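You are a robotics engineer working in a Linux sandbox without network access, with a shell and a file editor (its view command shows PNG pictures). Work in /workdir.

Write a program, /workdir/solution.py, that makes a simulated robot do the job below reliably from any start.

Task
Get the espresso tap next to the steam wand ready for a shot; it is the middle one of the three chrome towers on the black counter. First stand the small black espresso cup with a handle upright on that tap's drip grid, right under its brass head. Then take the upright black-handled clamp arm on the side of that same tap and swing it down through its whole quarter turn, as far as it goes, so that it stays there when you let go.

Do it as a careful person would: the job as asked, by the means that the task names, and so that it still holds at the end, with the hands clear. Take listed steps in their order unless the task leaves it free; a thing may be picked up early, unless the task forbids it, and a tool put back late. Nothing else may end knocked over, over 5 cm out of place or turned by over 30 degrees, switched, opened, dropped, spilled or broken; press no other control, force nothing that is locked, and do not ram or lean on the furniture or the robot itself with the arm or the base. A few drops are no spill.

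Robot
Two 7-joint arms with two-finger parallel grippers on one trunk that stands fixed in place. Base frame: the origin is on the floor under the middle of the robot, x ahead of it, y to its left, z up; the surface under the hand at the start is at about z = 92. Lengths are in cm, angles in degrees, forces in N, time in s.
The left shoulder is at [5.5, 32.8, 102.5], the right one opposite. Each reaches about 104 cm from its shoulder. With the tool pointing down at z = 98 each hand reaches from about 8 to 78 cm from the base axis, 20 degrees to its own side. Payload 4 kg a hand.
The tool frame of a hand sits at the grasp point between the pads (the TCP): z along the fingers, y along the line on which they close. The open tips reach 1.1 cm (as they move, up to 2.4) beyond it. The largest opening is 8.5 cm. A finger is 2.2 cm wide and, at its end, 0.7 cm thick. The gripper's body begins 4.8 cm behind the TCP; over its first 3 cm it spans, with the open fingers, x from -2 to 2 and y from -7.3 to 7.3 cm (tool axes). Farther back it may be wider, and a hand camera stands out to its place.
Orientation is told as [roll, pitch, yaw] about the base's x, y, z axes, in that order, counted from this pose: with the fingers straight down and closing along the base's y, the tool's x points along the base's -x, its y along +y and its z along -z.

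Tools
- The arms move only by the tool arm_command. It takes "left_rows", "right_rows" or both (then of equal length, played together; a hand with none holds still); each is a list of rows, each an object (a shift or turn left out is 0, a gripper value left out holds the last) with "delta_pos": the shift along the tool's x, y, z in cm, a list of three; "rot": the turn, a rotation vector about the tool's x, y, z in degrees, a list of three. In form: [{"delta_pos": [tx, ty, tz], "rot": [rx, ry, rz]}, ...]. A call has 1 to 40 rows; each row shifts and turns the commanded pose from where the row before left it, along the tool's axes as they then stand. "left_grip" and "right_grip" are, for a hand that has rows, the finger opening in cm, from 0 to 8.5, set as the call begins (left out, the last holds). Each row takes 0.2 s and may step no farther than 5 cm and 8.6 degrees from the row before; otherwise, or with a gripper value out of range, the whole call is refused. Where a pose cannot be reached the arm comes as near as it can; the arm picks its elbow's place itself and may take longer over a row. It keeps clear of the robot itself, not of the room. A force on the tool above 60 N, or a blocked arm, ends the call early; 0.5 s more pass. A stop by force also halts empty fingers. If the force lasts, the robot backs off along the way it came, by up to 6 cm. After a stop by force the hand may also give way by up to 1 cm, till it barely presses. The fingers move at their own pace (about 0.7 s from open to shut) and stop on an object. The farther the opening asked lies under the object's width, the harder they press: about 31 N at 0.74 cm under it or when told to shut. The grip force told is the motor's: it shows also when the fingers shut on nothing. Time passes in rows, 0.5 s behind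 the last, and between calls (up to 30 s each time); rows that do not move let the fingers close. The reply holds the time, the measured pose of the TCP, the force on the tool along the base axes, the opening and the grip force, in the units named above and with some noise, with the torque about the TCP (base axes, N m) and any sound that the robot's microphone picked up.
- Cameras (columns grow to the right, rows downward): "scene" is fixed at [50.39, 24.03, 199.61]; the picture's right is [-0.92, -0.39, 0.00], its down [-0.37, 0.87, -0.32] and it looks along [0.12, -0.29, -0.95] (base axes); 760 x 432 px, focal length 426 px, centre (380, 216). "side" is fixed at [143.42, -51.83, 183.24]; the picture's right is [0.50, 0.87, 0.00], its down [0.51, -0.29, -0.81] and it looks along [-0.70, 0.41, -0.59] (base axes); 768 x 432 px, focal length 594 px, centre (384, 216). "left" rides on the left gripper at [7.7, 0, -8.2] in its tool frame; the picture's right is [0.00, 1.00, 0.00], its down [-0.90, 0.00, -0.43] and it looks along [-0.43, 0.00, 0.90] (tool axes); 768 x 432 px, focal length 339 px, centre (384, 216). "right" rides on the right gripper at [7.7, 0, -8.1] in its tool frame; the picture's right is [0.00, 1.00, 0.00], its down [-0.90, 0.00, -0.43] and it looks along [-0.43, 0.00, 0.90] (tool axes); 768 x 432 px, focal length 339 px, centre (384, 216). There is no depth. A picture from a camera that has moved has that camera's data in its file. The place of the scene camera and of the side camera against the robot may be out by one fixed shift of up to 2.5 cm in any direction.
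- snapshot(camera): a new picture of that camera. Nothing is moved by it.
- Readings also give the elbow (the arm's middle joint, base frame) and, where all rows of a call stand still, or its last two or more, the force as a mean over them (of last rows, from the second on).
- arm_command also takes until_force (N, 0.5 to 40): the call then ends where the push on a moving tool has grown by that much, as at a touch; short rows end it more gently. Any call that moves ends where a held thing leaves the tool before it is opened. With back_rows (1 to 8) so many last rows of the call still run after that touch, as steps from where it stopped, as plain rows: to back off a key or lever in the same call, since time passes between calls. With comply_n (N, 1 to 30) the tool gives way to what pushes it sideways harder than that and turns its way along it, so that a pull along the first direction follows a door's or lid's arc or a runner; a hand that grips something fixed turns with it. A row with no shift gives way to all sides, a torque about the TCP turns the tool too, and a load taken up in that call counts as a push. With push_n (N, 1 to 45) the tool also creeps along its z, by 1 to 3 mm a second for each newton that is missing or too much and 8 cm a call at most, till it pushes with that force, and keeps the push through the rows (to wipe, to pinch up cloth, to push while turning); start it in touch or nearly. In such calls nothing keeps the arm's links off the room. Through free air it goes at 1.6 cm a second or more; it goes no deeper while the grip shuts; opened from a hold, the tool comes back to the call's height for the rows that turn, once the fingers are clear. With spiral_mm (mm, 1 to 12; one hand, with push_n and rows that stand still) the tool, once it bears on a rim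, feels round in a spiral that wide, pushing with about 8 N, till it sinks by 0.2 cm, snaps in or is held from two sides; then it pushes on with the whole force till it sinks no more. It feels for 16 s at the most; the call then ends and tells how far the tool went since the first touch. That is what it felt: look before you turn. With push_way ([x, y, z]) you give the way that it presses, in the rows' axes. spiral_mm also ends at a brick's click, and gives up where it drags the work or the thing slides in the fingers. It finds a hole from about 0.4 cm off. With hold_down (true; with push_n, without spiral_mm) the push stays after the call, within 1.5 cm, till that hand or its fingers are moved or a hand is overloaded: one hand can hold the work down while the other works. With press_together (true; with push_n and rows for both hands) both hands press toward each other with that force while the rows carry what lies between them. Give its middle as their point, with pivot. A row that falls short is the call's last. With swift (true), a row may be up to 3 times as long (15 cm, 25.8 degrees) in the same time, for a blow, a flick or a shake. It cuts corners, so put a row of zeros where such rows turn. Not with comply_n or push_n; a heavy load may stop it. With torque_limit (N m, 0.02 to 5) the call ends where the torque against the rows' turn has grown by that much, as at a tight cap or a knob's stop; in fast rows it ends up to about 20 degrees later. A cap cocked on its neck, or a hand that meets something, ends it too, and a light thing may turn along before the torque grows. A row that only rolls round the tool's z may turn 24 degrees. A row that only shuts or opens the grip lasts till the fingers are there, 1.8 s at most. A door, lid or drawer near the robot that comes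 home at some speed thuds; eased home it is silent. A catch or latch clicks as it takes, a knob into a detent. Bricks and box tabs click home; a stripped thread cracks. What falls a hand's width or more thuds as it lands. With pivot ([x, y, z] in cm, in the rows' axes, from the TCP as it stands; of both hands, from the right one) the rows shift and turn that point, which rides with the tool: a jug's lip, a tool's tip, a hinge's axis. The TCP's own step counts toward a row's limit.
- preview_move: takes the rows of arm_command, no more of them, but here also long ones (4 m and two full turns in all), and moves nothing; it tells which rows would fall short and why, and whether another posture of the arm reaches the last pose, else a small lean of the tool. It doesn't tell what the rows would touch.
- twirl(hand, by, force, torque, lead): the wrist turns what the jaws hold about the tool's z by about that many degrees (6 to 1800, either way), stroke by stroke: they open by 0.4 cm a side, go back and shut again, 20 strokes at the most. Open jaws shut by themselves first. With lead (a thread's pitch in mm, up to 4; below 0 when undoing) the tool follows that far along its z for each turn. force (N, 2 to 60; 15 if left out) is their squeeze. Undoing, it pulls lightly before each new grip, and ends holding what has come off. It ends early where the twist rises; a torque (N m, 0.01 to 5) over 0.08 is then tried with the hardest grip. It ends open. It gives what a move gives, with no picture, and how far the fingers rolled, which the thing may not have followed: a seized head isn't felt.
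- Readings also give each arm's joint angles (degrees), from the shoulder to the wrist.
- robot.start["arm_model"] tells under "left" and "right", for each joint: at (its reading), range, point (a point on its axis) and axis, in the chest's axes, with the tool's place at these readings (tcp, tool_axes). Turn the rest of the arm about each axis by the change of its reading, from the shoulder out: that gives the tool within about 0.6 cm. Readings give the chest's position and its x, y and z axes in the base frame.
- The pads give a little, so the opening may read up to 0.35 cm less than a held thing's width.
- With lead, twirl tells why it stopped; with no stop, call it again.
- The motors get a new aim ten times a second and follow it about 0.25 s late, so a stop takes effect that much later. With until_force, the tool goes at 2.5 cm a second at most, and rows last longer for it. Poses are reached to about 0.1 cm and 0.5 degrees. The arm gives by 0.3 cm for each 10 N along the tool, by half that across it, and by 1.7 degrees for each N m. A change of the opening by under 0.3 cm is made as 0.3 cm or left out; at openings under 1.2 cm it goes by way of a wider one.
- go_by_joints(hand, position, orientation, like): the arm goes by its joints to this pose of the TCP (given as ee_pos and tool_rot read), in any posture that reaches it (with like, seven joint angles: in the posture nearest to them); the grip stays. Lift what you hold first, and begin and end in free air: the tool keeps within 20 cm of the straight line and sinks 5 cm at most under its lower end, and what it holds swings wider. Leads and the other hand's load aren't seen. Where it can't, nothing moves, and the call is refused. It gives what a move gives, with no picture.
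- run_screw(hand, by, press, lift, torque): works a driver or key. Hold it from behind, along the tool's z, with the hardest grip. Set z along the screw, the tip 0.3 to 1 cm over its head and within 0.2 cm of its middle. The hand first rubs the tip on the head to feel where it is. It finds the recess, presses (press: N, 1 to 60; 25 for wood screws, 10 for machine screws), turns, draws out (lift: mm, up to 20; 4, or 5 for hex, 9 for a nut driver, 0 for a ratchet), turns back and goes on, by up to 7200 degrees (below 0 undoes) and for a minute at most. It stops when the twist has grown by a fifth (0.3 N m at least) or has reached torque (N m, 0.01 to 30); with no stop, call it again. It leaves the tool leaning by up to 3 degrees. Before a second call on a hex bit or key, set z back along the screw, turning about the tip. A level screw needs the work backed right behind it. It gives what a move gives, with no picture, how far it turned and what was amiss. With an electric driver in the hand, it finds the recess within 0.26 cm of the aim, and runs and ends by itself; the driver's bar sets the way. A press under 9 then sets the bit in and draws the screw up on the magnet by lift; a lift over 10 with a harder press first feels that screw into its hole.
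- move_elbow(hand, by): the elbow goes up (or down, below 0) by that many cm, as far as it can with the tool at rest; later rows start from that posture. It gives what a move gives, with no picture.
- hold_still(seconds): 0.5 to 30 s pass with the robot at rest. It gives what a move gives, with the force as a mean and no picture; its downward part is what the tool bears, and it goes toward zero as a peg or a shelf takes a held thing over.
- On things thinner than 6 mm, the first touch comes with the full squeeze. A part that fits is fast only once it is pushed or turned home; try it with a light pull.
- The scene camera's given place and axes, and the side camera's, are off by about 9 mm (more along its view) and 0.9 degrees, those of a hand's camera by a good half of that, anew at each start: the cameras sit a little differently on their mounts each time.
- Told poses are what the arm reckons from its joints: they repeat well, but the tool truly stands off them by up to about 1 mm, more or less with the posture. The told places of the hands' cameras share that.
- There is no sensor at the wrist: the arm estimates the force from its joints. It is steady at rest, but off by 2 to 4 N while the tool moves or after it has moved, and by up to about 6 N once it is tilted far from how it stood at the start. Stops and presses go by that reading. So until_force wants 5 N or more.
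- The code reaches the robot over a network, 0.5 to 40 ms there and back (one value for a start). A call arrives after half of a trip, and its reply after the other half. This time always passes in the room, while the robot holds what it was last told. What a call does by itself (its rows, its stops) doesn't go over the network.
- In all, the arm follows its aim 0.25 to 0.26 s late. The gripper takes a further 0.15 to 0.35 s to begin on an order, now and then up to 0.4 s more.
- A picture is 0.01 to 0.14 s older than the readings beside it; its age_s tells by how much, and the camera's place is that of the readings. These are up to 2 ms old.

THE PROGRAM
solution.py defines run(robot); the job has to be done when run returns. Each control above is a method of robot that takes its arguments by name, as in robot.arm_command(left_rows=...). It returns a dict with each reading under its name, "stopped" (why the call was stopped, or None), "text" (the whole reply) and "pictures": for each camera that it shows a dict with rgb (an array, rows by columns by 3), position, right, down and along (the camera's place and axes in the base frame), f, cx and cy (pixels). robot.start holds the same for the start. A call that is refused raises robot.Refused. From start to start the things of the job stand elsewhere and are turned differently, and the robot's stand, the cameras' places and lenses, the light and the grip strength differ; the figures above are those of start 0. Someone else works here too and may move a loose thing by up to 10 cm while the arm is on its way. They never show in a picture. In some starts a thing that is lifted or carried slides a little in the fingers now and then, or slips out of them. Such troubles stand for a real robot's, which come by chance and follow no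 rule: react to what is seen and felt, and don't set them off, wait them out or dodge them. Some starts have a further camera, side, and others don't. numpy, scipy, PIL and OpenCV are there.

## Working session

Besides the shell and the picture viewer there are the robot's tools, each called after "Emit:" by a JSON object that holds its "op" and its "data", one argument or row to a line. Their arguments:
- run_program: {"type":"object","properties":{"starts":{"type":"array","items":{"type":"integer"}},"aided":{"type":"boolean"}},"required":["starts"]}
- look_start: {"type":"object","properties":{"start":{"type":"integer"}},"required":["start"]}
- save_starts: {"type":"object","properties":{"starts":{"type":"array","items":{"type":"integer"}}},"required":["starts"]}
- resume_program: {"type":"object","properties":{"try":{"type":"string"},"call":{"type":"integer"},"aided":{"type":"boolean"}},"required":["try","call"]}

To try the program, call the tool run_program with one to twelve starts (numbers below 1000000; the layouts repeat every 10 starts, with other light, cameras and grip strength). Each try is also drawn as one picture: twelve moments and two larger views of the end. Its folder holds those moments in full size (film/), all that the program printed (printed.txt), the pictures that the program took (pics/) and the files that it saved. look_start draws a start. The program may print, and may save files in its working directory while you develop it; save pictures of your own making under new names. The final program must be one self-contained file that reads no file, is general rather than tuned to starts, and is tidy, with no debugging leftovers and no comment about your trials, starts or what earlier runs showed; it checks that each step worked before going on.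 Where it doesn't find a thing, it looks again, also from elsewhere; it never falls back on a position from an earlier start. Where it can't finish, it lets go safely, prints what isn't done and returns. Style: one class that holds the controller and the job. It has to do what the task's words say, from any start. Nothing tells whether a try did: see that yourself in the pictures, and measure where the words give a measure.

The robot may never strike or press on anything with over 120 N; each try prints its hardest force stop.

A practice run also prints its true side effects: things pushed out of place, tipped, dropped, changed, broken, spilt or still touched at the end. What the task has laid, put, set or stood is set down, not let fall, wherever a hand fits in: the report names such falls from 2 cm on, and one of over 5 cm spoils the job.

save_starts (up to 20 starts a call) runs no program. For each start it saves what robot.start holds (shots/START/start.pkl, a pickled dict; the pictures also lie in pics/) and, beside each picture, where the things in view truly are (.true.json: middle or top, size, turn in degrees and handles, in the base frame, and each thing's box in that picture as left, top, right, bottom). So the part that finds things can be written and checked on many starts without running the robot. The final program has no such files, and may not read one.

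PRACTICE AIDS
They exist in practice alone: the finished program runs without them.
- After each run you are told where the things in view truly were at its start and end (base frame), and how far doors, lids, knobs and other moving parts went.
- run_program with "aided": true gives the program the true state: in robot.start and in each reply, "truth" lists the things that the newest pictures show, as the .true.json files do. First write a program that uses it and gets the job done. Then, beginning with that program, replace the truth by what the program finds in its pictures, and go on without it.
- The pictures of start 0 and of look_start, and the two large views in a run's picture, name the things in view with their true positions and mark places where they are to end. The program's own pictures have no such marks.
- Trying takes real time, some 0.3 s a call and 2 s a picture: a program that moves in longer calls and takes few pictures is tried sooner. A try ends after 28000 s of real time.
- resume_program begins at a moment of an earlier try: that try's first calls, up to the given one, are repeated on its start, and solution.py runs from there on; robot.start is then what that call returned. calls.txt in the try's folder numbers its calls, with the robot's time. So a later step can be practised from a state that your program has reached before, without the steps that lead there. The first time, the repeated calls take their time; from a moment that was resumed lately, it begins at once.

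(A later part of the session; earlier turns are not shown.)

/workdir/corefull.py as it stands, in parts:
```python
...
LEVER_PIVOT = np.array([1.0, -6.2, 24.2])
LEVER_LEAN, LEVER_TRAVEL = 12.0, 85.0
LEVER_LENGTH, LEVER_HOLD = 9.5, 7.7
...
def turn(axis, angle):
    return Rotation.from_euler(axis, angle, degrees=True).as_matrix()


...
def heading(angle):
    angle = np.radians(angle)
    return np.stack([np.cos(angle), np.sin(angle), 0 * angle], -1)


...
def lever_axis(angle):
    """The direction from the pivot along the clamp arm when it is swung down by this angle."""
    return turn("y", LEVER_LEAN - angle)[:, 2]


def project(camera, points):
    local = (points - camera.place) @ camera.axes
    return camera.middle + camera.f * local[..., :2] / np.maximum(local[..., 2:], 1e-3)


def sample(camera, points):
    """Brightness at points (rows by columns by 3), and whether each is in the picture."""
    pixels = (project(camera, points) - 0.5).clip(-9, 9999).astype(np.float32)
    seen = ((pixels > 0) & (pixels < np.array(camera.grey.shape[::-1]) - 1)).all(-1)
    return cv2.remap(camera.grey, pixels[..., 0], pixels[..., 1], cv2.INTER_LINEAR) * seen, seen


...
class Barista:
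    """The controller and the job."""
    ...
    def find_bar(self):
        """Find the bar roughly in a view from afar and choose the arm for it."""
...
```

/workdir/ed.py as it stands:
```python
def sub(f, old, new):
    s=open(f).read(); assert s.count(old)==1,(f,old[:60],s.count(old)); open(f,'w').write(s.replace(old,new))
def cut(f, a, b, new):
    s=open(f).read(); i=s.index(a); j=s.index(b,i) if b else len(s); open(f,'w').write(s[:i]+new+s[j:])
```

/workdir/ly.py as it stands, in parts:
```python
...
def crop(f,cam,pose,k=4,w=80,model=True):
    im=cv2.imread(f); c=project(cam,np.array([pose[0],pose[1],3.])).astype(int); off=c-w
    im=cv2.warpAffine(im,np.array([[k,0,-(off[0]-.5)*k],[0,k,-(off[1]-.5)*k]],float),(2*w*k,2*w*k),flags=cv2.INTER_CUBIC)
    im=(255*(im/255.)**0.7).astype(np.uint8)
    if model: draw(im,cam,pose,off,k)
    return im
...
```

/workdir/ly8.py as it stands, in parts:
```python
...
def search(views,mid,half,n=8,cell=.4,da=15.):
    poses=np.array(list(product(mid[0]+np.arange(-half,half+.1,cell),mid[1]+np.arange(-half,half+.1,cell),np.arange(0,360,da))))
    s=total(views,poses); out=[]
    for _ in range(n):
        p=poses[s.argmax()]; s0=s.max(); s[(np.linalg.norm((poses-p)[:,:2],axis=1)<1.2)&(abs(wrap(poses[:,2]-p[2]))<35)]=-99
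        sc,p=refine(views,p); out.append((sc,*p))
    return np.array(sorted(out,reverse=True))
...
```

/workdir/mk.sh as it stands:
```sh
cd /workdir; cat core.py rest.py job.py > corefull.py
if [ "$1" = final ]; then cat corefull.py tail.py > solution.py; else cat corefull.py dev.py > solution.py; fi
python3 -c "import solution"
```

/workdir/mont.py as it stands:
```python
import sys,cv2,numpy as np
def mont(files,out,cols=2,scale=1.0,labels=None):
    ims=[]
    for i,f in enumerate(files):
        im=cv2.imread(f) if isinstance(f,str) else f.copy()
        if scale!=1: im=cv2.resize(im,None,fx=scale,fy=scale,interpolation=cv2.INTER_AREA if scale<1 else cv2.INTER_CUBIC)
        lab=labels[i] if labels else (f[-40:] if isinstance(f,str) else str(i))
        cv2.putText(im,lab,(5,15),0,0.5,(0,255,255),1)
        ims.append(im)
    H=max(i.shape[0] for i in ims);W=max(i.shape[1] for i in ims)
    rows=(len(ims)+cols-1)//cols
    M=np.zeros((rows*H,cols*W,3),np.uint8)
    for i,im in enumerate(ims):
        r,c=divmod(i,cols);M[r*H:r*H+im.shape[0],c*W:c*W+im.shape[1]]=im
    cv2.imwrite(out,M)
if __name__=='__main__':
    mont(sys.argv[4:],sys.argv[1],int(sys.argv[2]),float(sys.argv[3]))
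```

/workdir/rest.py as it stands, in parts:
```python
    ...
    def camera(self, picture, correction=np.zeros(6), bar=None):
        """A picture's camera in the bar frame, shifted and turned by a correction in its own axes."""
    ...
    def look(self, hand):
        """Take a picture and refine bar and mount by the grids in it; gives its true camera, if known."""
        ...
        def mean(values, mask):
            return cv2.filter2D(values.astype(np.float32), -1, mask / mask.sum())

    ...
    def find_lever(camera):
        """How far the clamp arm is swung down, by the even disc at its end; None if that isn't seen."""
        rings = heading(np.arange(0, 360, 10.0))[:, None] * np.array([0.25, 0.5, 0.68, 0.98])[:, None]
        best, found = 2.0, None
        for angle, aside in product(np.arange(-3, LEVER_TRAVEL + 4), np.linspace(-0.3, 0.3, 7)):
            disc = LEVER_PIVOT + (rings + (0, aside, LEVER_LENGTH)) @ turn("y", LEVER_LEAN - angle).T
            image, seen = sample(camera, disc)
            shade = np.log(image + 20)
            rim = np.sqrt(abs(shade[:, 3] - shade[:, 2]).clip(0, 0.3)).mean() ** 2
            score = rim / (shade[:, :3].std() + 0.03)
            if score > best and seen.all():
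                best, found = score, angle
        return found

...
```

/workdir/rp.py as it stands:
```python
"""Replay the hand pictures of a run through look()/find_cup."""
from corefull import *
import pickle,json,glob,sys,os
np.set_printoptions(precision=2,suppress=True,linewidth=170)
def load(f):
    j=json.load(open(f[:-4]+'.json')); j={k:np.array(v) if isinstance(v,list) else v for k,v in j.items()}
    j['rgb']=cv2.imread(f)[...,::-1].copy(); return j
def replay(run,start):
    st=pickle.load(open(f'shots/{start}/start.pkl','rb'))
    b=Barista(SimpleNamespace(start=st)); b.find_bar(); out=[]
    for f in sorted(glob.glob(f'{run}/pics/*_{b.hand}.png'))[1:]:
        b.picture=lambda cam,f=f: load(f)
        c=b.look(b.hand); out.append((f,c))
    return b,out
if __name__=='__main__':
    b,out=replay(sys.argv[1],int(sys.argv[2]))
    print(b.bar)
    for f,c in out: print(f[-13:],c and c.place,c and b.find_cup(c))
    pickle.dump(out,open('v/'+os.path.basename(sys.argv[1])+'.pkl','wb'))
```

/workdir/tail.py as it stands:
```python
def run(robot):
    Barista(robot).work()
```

```bash
cd /workdir && python3 - <<'E'
import glob,re,subprocess
m={'go_by_joints':'j','hold_still':'h','snapshot':'S','arm_command':'a'}
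out=[]
def pics(r): return [f for f in sorted(glob.glob(r+'/pics/*.png')) if '/000_' not in f]
for r in ['runs/028_start56','runs/028_start60','runs/029_start72','runs/029_start73']:
    s=''.join(m[l.split()[3]] for l in open(r+'/calls.txt') if len(l.split())>3); P=pics(r)
    k=re.search('SaaSaSaaaS',s).start(); n=s[:k+1].count('S')-1
    out+=[P[n-1],P[n]]
for r in ['runs/028_start57','runs/029_start67']:
    P=pics(r); out+=[P[-5],P[-4]]
subprocess.run(['python3','mont.py','v/mslip.png','4','0.6']+out)
E
```

```text
(no output)
```

View /workdir/v/mslip.png

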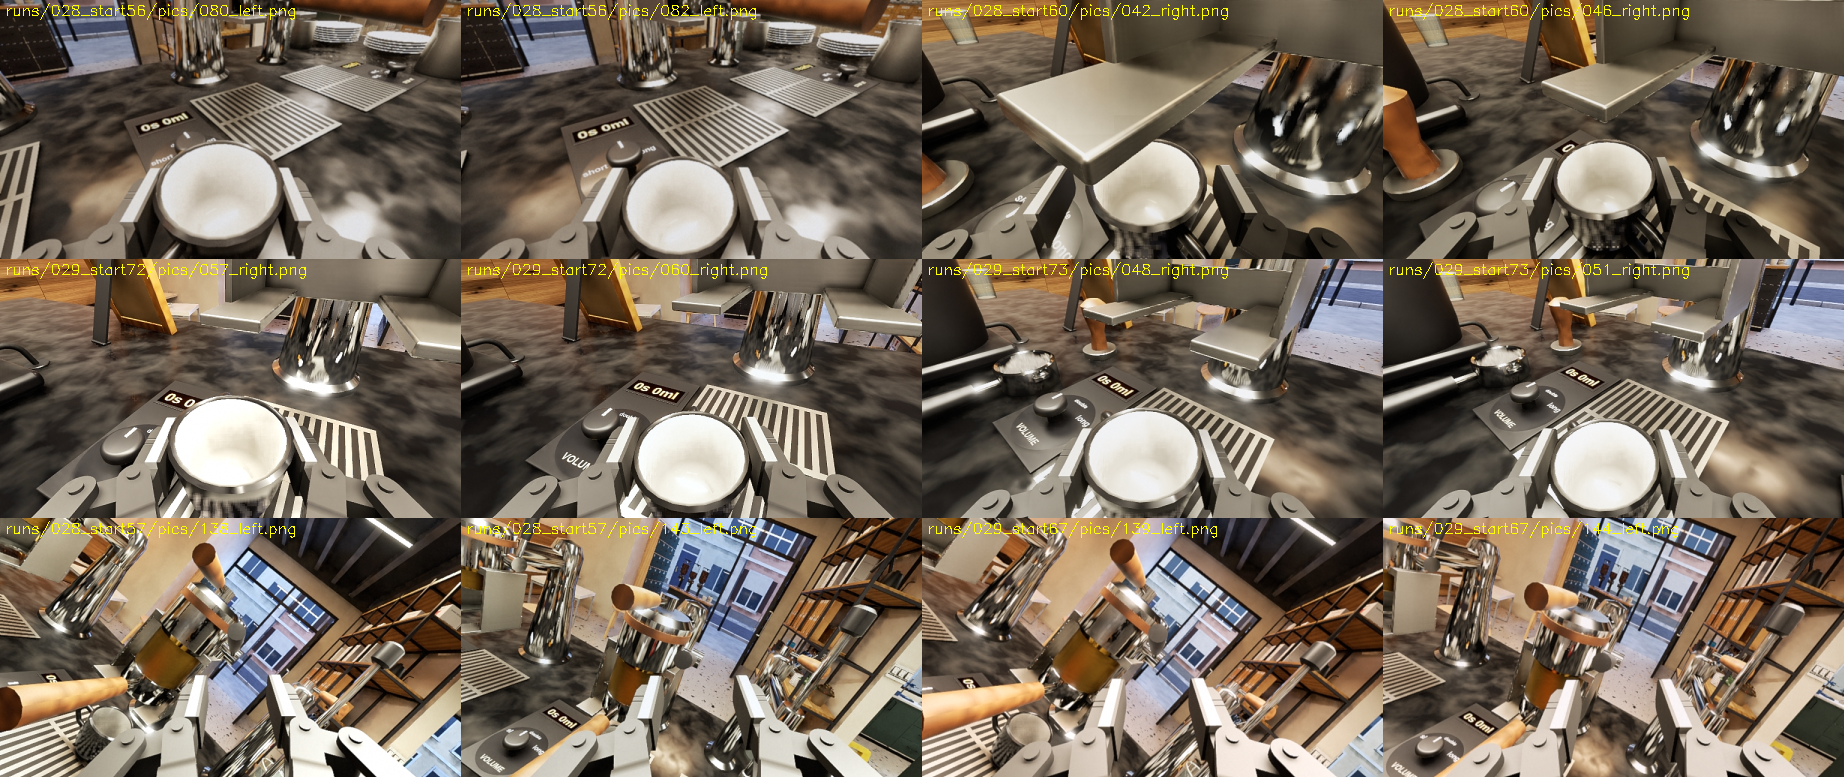

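```bash
cd /workdir && export OMP_NUM_THREADS=1 OPENBLAS_NUM_THREADS=1 && cat > lv5.py <<'E'
from rp import *
for run,start in (('runs/028_start57',7),('runs/029_start67',7),('runs/029_start66',6)):
    st=pickle.load(open(f'shots/{start}/start.pkl','rb'))
    b=Barista(SimpleNamespace(start=st)); b.find_bar()
    P=sorted(glob.glob(f'{run}/pics/*_{b.hand}.png'))[1:]
    for f in P[:6]+P[-8:]:
        b.picture=lambda cam,f=f: load(f)
        c=b.look(b.hand)
        if f in P[-7:-1]: print(f[5:],c.place,b.find_lever(c))
E
python3 lv5.py; grep -n "" runs/029_start67/calls.txt | sed -n 96,132p | awk '{printf "%s %s %s | ",$1,$2,$4}'
```

```text
028_start57/pics/117_left.png [-14.54 -13.67  19.07] None
028_start57/pics/124_left.png [ -4.32 -11.76  49.35] -1.0
028_start57/pics/138_left.png [-26.04  -9.74  27.17] 69.0
028_start57/pics/143_left.png [-24.42  -8.83  33.73] 86.0
028_start57/pics/146_left.png [-26.1   -8.38  27.48] 85.0
028_start57/pics/154_left.png [-26.22  -8.11  26.09] 85.0
029_start67/pics/117_left.png [-13.75 -13.67  18.54] None
029_start67/pics/125_left.png [ -3.81 -11.6   48.57] 0.0
029_start67/pics/139_left.png [-24.94  -9.54  27.28] 69.0
029_start67/pics/144_left.png [-23.42  -8.78  33.55] 86.0
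029_start67/pics/147_left.png [-25.07  -8.37  27.51] 85.0
029_start67/pics/155_left.png [-25.21  -8.26  26.01] 85.0
029_start66/pics/095_left.png [-10.35   5.77  14.26] None
029_start66/pics/097_left.png [-7.68  4.39 14.02] None
029_start66/pics/099_left.png [-5.22  3.33 14.08] None
029_start66/pics/105_left.png [-15.34  10.42  18.31] None
029_start66/pics/118_left.png [ -3.54 -12.08  48.44] 0.0
029_start66/pics/134_left.png [-24.89 -10.12  27.28] 86.0
96:96 127.2 arm_command | 97:97 127.2 snapshot | 98:98 129.5 arm_command | 99:99 132.4 go_by_joints | 100:100 135.2 go_by_joints | 101:101 136.6 go_by_joints | 102:102 137.6 hold_still | 103:103 137.6 snapshot | 104:104 141.9 arm_command | 105:105 143.9 arm_command | 106:106 146.2 arm_command | 107:107 148.5 arm_command | 108:108 150.8 arm_command | 109:109 153.1 arm_command | 110:110 154.2 arm_command | 111:111 155.3 arm_command | 112:112 156.0 arm_command | 113:113 158.6 arm_command | 114:114 161.1 arm_command | 115:115 161.1 snapshot | 116:116 162.9 arm_command | 117:117 165.1 go_by_joints | 118:118 166.1 hold_still | 119:119 166.2 snapshot | 120:120 168.3 go_by_joints | 121:121 169.3 hold_still | 122:122 169.3 snapshot | 123:123 173.5 arm_command | 124:124 175.8 arm_command | 125:125 176.9 arm_command | 126:126 177.7 arm_command | 127:127 179.8 arm_command | 128:128 182.3 arm_command | 129:129 182.3 snapshot | 130:130 185.1 go_by_joints | 131:131 186.1 hold_still | 132:132 186.1 snapshot | 
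```

```bash
cd /workdir && export OMP_NUM_THREADS=1 OPENBLAS_NUM_THREADS=1 && cat > lv6.py <<'E'
from rp import *
from PIL import Image, ImageDraw
ims=[]
for run,start,names in (('runs/029_start67',7,('139','144','155')),('runs/029_start66',6,('134',))):
    st=pickle.load(open(f'shots/{start}/start.pkl','rb'))
    b=Barista(SimpleNamespace(start=st)); b.find_bar()
    P=sorted(glob.glob(f'{run}/pics/*_{b.hand}.png'))[1:]
    for f in P[:6]+[f'{run}/pics/{n}_left.png' for n in names]:
        b.picture=lambda cam,f=f: load(f)
        c=b.look(b.hand)
        if f in P[:6]: continue
        m=project(c,LEVER_PIVOT+LEVER_LENGTH*lever_axis(78)); k=4; x0,y0=int(m[0]-50),int(m[1]-50)
        im=Image.open(f).convert('RGB').crop((x0,y0,x0+100,y0+100)).resize((400,400),Image.BICUBIC); d=ImageDraw.Draw(im)
        for ang,col in ((69,'red'),(85,'lime')):
            for p in project(c,LEVER_PIVOT+(0.83*heading(np.arange(0,360,30.))+(0,0,LEVER_LENGTH))@turn('y',LEVER_LEAN-ang).T):
                p=(p-(x0,y0))*k; d.ellipse([p[0]-1.5,p[1]-1.5,p[0]+1.5,p[1]+1.5],fill=col)
        d.text((3,3),f[9:],fill='yellow'); ims.append(im)
W=Image.new('RGB',(1600,400))
for i,im in enumerate(ims): W.paste(im,(400*i,0))
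W.save('v/lv6.png')
E
python3 lv6.py
```

```text
(no output)
```

View /workdir/v/lv6.png

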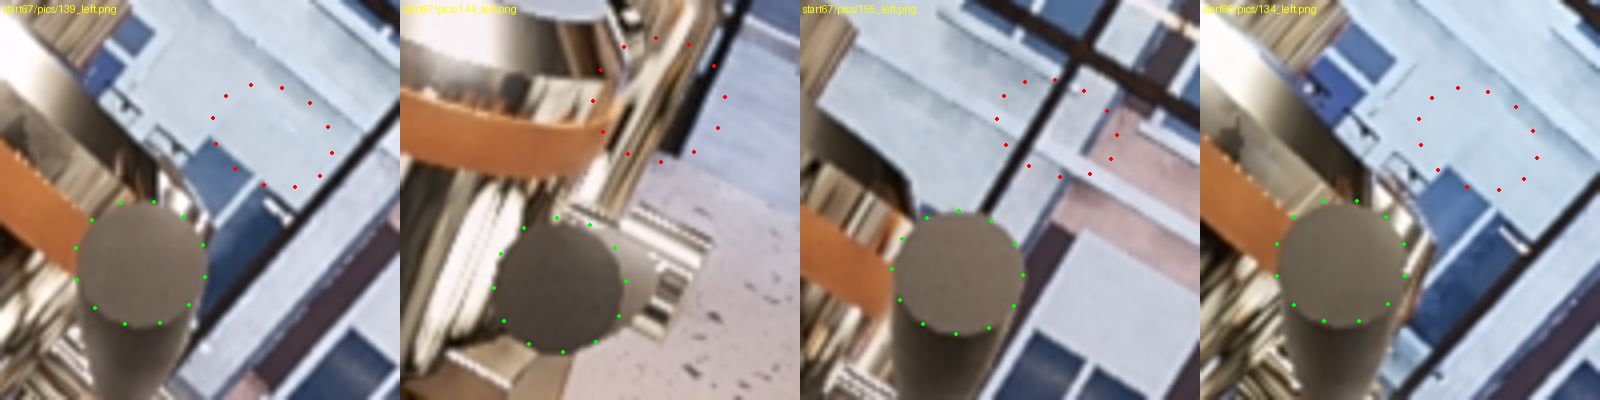

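```bash
cd /workdir && export OMP_NUM_THREADS=1 OPENBLAS_NUM_THREADS=1 && cat > lv7.py <<'E'
from rp import *
out=[]
for run in sorted(glob.glob('runs/02[89]*')+glob.glob('runs/018*')):
    start=int(run.split('start')[1])%10
    st=pickle.load(open(f'shots/{start}/start.pkl','rb'))
    b=Barista(SimpleNamespace(start=st)); b.find_bar()
    P=sorted(glob.glob(f'{run}/pics/*_{b.hand}.png'))[1:]
    if len(P)<20: continue
    high=[f for f in P[-8:] if load(f)['position'][2]>92.3+24]
    for f in P[:4]+high:
        b.picture=lambda cam,f=f: load(f)
        c=b.look(b.hand)
        if f in high and c is not None and c.place[2]>24: out.append((f,c))
pickle.dump(out,open('v/lv7.pkl','wb'))
E
timeout 560 python3 lv7.py; cat > lv8.py <<'E'
from rp import *
rings = heading(np.arange(0, 360, 10.0))[:, None] * np.array([0.25, 0.5, 0.68, 0.98])[:, None]
R=[]
for f,c in pickle.load(open('v/lv7.pkl','rb')):
    L=[]
    for angle, aside in product(np.arange(-3, LEVER_TRAVEL + 4), np.linspace(-0.3, 0.3, 7)):
        disc = LEVER_PIVOT + (rings + (0, aside, LEVER_LENGTH)) @ turn("y", LEVER_LEAN - angle).T
        image, seen = sample(c, disc); shade = np.log(image + 20)
        if seen.all(): L.append((np.sqrt(abs(shade[:, 3] - shade[:, 2]).clip(0, 0.3)).mean() ** 2/(shade[:, :3].std() + 0.03),angle,image[:,:3].mean(),image[:,:3].mean()/c.grey.mean()))
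    L=np.array(L); true=(L[:,1]<4)|(L[:,1]>82); near=(L[:,1]<8)|(L[:,1]>78)
    R.append(np.r_[L[true][L[true,0].argmax()],L[~near][L[~near,0].argmax()]])
    if R[-1][4]>1.6 or R[-1][0]<2.5: print(f[5:],R[-1])
R=np.array(R); print(len(R))
for k in (R[:,1]<4,R[:,1]>80): print(np.percentile(R[k&(R[:,0]>2)][:,:4],[0,50,100],axis=0))
E
python3 lv8.py
```

```text
Traceback (most recent call last):
  File "/workdir/lv8.py", line 10, in <module>
    L=np.array(L); true=(L[:,1]<4)|(L[:,1]>82); near=(L[:,1]<8)|(L[:,1]>78)
                         ~^^^^^
IndexError: too many indices for array: array is 1-dimensional, but 2 were indexed
```

```bash
cd /workdir && export OMP_NUM_THREADS=1 OPENBLAS_NUM_THREADS=1 && python3 - <<'E'
s=open('lv8.py').read()
s=s.replace("    L=np.array(L); true","    if len(L)<600: continue\n    L=np.array(L); true")
open('lv8.py','w').write(s)
E
python3 lv8.py
```

```text
018_start52/pics/139_right.png [  2.48  85.   106.78   0.91   1.3    8.    49.24   0.42]
018_start53/pics/116_right.png [  5.09  -1.   120.28   0.99   1.67  72.   159.4    1.31]
028_start57/pics/124_left.png [  5.82  -1.   127.31   1.08   1.64  68.    74.96   0.64]
028_start57/pics/138_left.png [  2.31  85.   100.57   0.87   2.9   69.   205.59   1.78]
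028_start58/pics/113_left.png [  4.95  -1.   128.4    0.97   1.71  71.    83.25   0.63]
028_start58/pics/129_left.png [  2.47  86.   107.81   0.9    2.33  73.   222.02   1.85]
028_start61/pics/127_left.png [  2.78  85.    96.56   0.91   1.69  67.   206.22   1.95]
028_start63/pics/132_right.png [  3.29  86.   102.     0.89   1.62  12.    42.25   0.37]
029_start66/pics/118_left.png [  6.62  -1.   118.68   1.07   2.09  65.    65.34   0.59]
029_start66/pics/134_left.png [  2.48  86.    95.15   0.81   0.95  53.   198.15   1.68]
029_start67/pics/139_left.png [  2.34  85.   101.68   0.87   2.05  68.   211.31   1.8 ]
029_start69/pics/129_right.png [  2.73  85.    83.2    0.82   2.54  63.   184.06   1.82]
029_start71/pics/136_left.png [  2.99  85.    92.94   0.9    1.83  70.   190.93   1.84]
029_start72/pics/157_right.png [ 2.49 85.   99.99  0.85  1.29  9.   43.5   0.37]
029_start74/pics/151_right.png [ 2.26 85.   99.68  0.9   1.34  9.   43.4   0.39]
64
[[  4.63  -2.   109.96   0.96]
 [  5.77  -1.   127.31   1.08]
 [  6.62   0.   154.4    1.15]]
[[  2.26  84.    63.68   0.56]
 [  2.98  85.    95.15   0.85]
 [  3.91  86.   122.58   0.94]]
```

```bash
cd /workdir && export OMP_NUM_THREADS=1 OPENBLAS_NUM_THREADS=1 && python3 - <<'E'
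from ed import *
sub('rest.py','by the even disc at its end; None',"by the even, dull disc at its end; None")
sub('rest.py',"        best, found = 2.0, None\n","        best, found, brightest = 2.0, None, 1.45 * camera.grey.mean()\n")
sub('rest.py',"if score > best and seen.all():","if score > best and seen.all() and image[:, :3].mean() < brightest:")
E
sh mk.sh final && diff solution.py bak/v3/solution.py; awk 'length>120{print FILENAME": "FNR}' solution.py; python3 - <<'E'
from rp import *
import collections
print(collections.Counter(None if (a:=Barista.find_lever(c)) is None else int(a) for f,c in pickle.load(open('v/lv7.pkl','rb'))))
E
```

```text
781c781
<         """How far the clamp arm is swung down, by the even, dull disc at its end; None if that isn't seen."""
---
>         """How far the clamp arm is swung down, by the even disc at its end; None if that isn't seen."""
783c783
<         best, found, brightest = 2.0, None, 1.45 * camera.grey.mean()
---
>         best, found = 2.0, None
790c790
<             if score > best and seen.all() and image[:, :3].mean() < brightest:
---
>             if score > best and seen.all():
Counter({85: 27, -1: 22, 0: 6, 86: 6, None: 4, 84: 2, -2: 1})
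```

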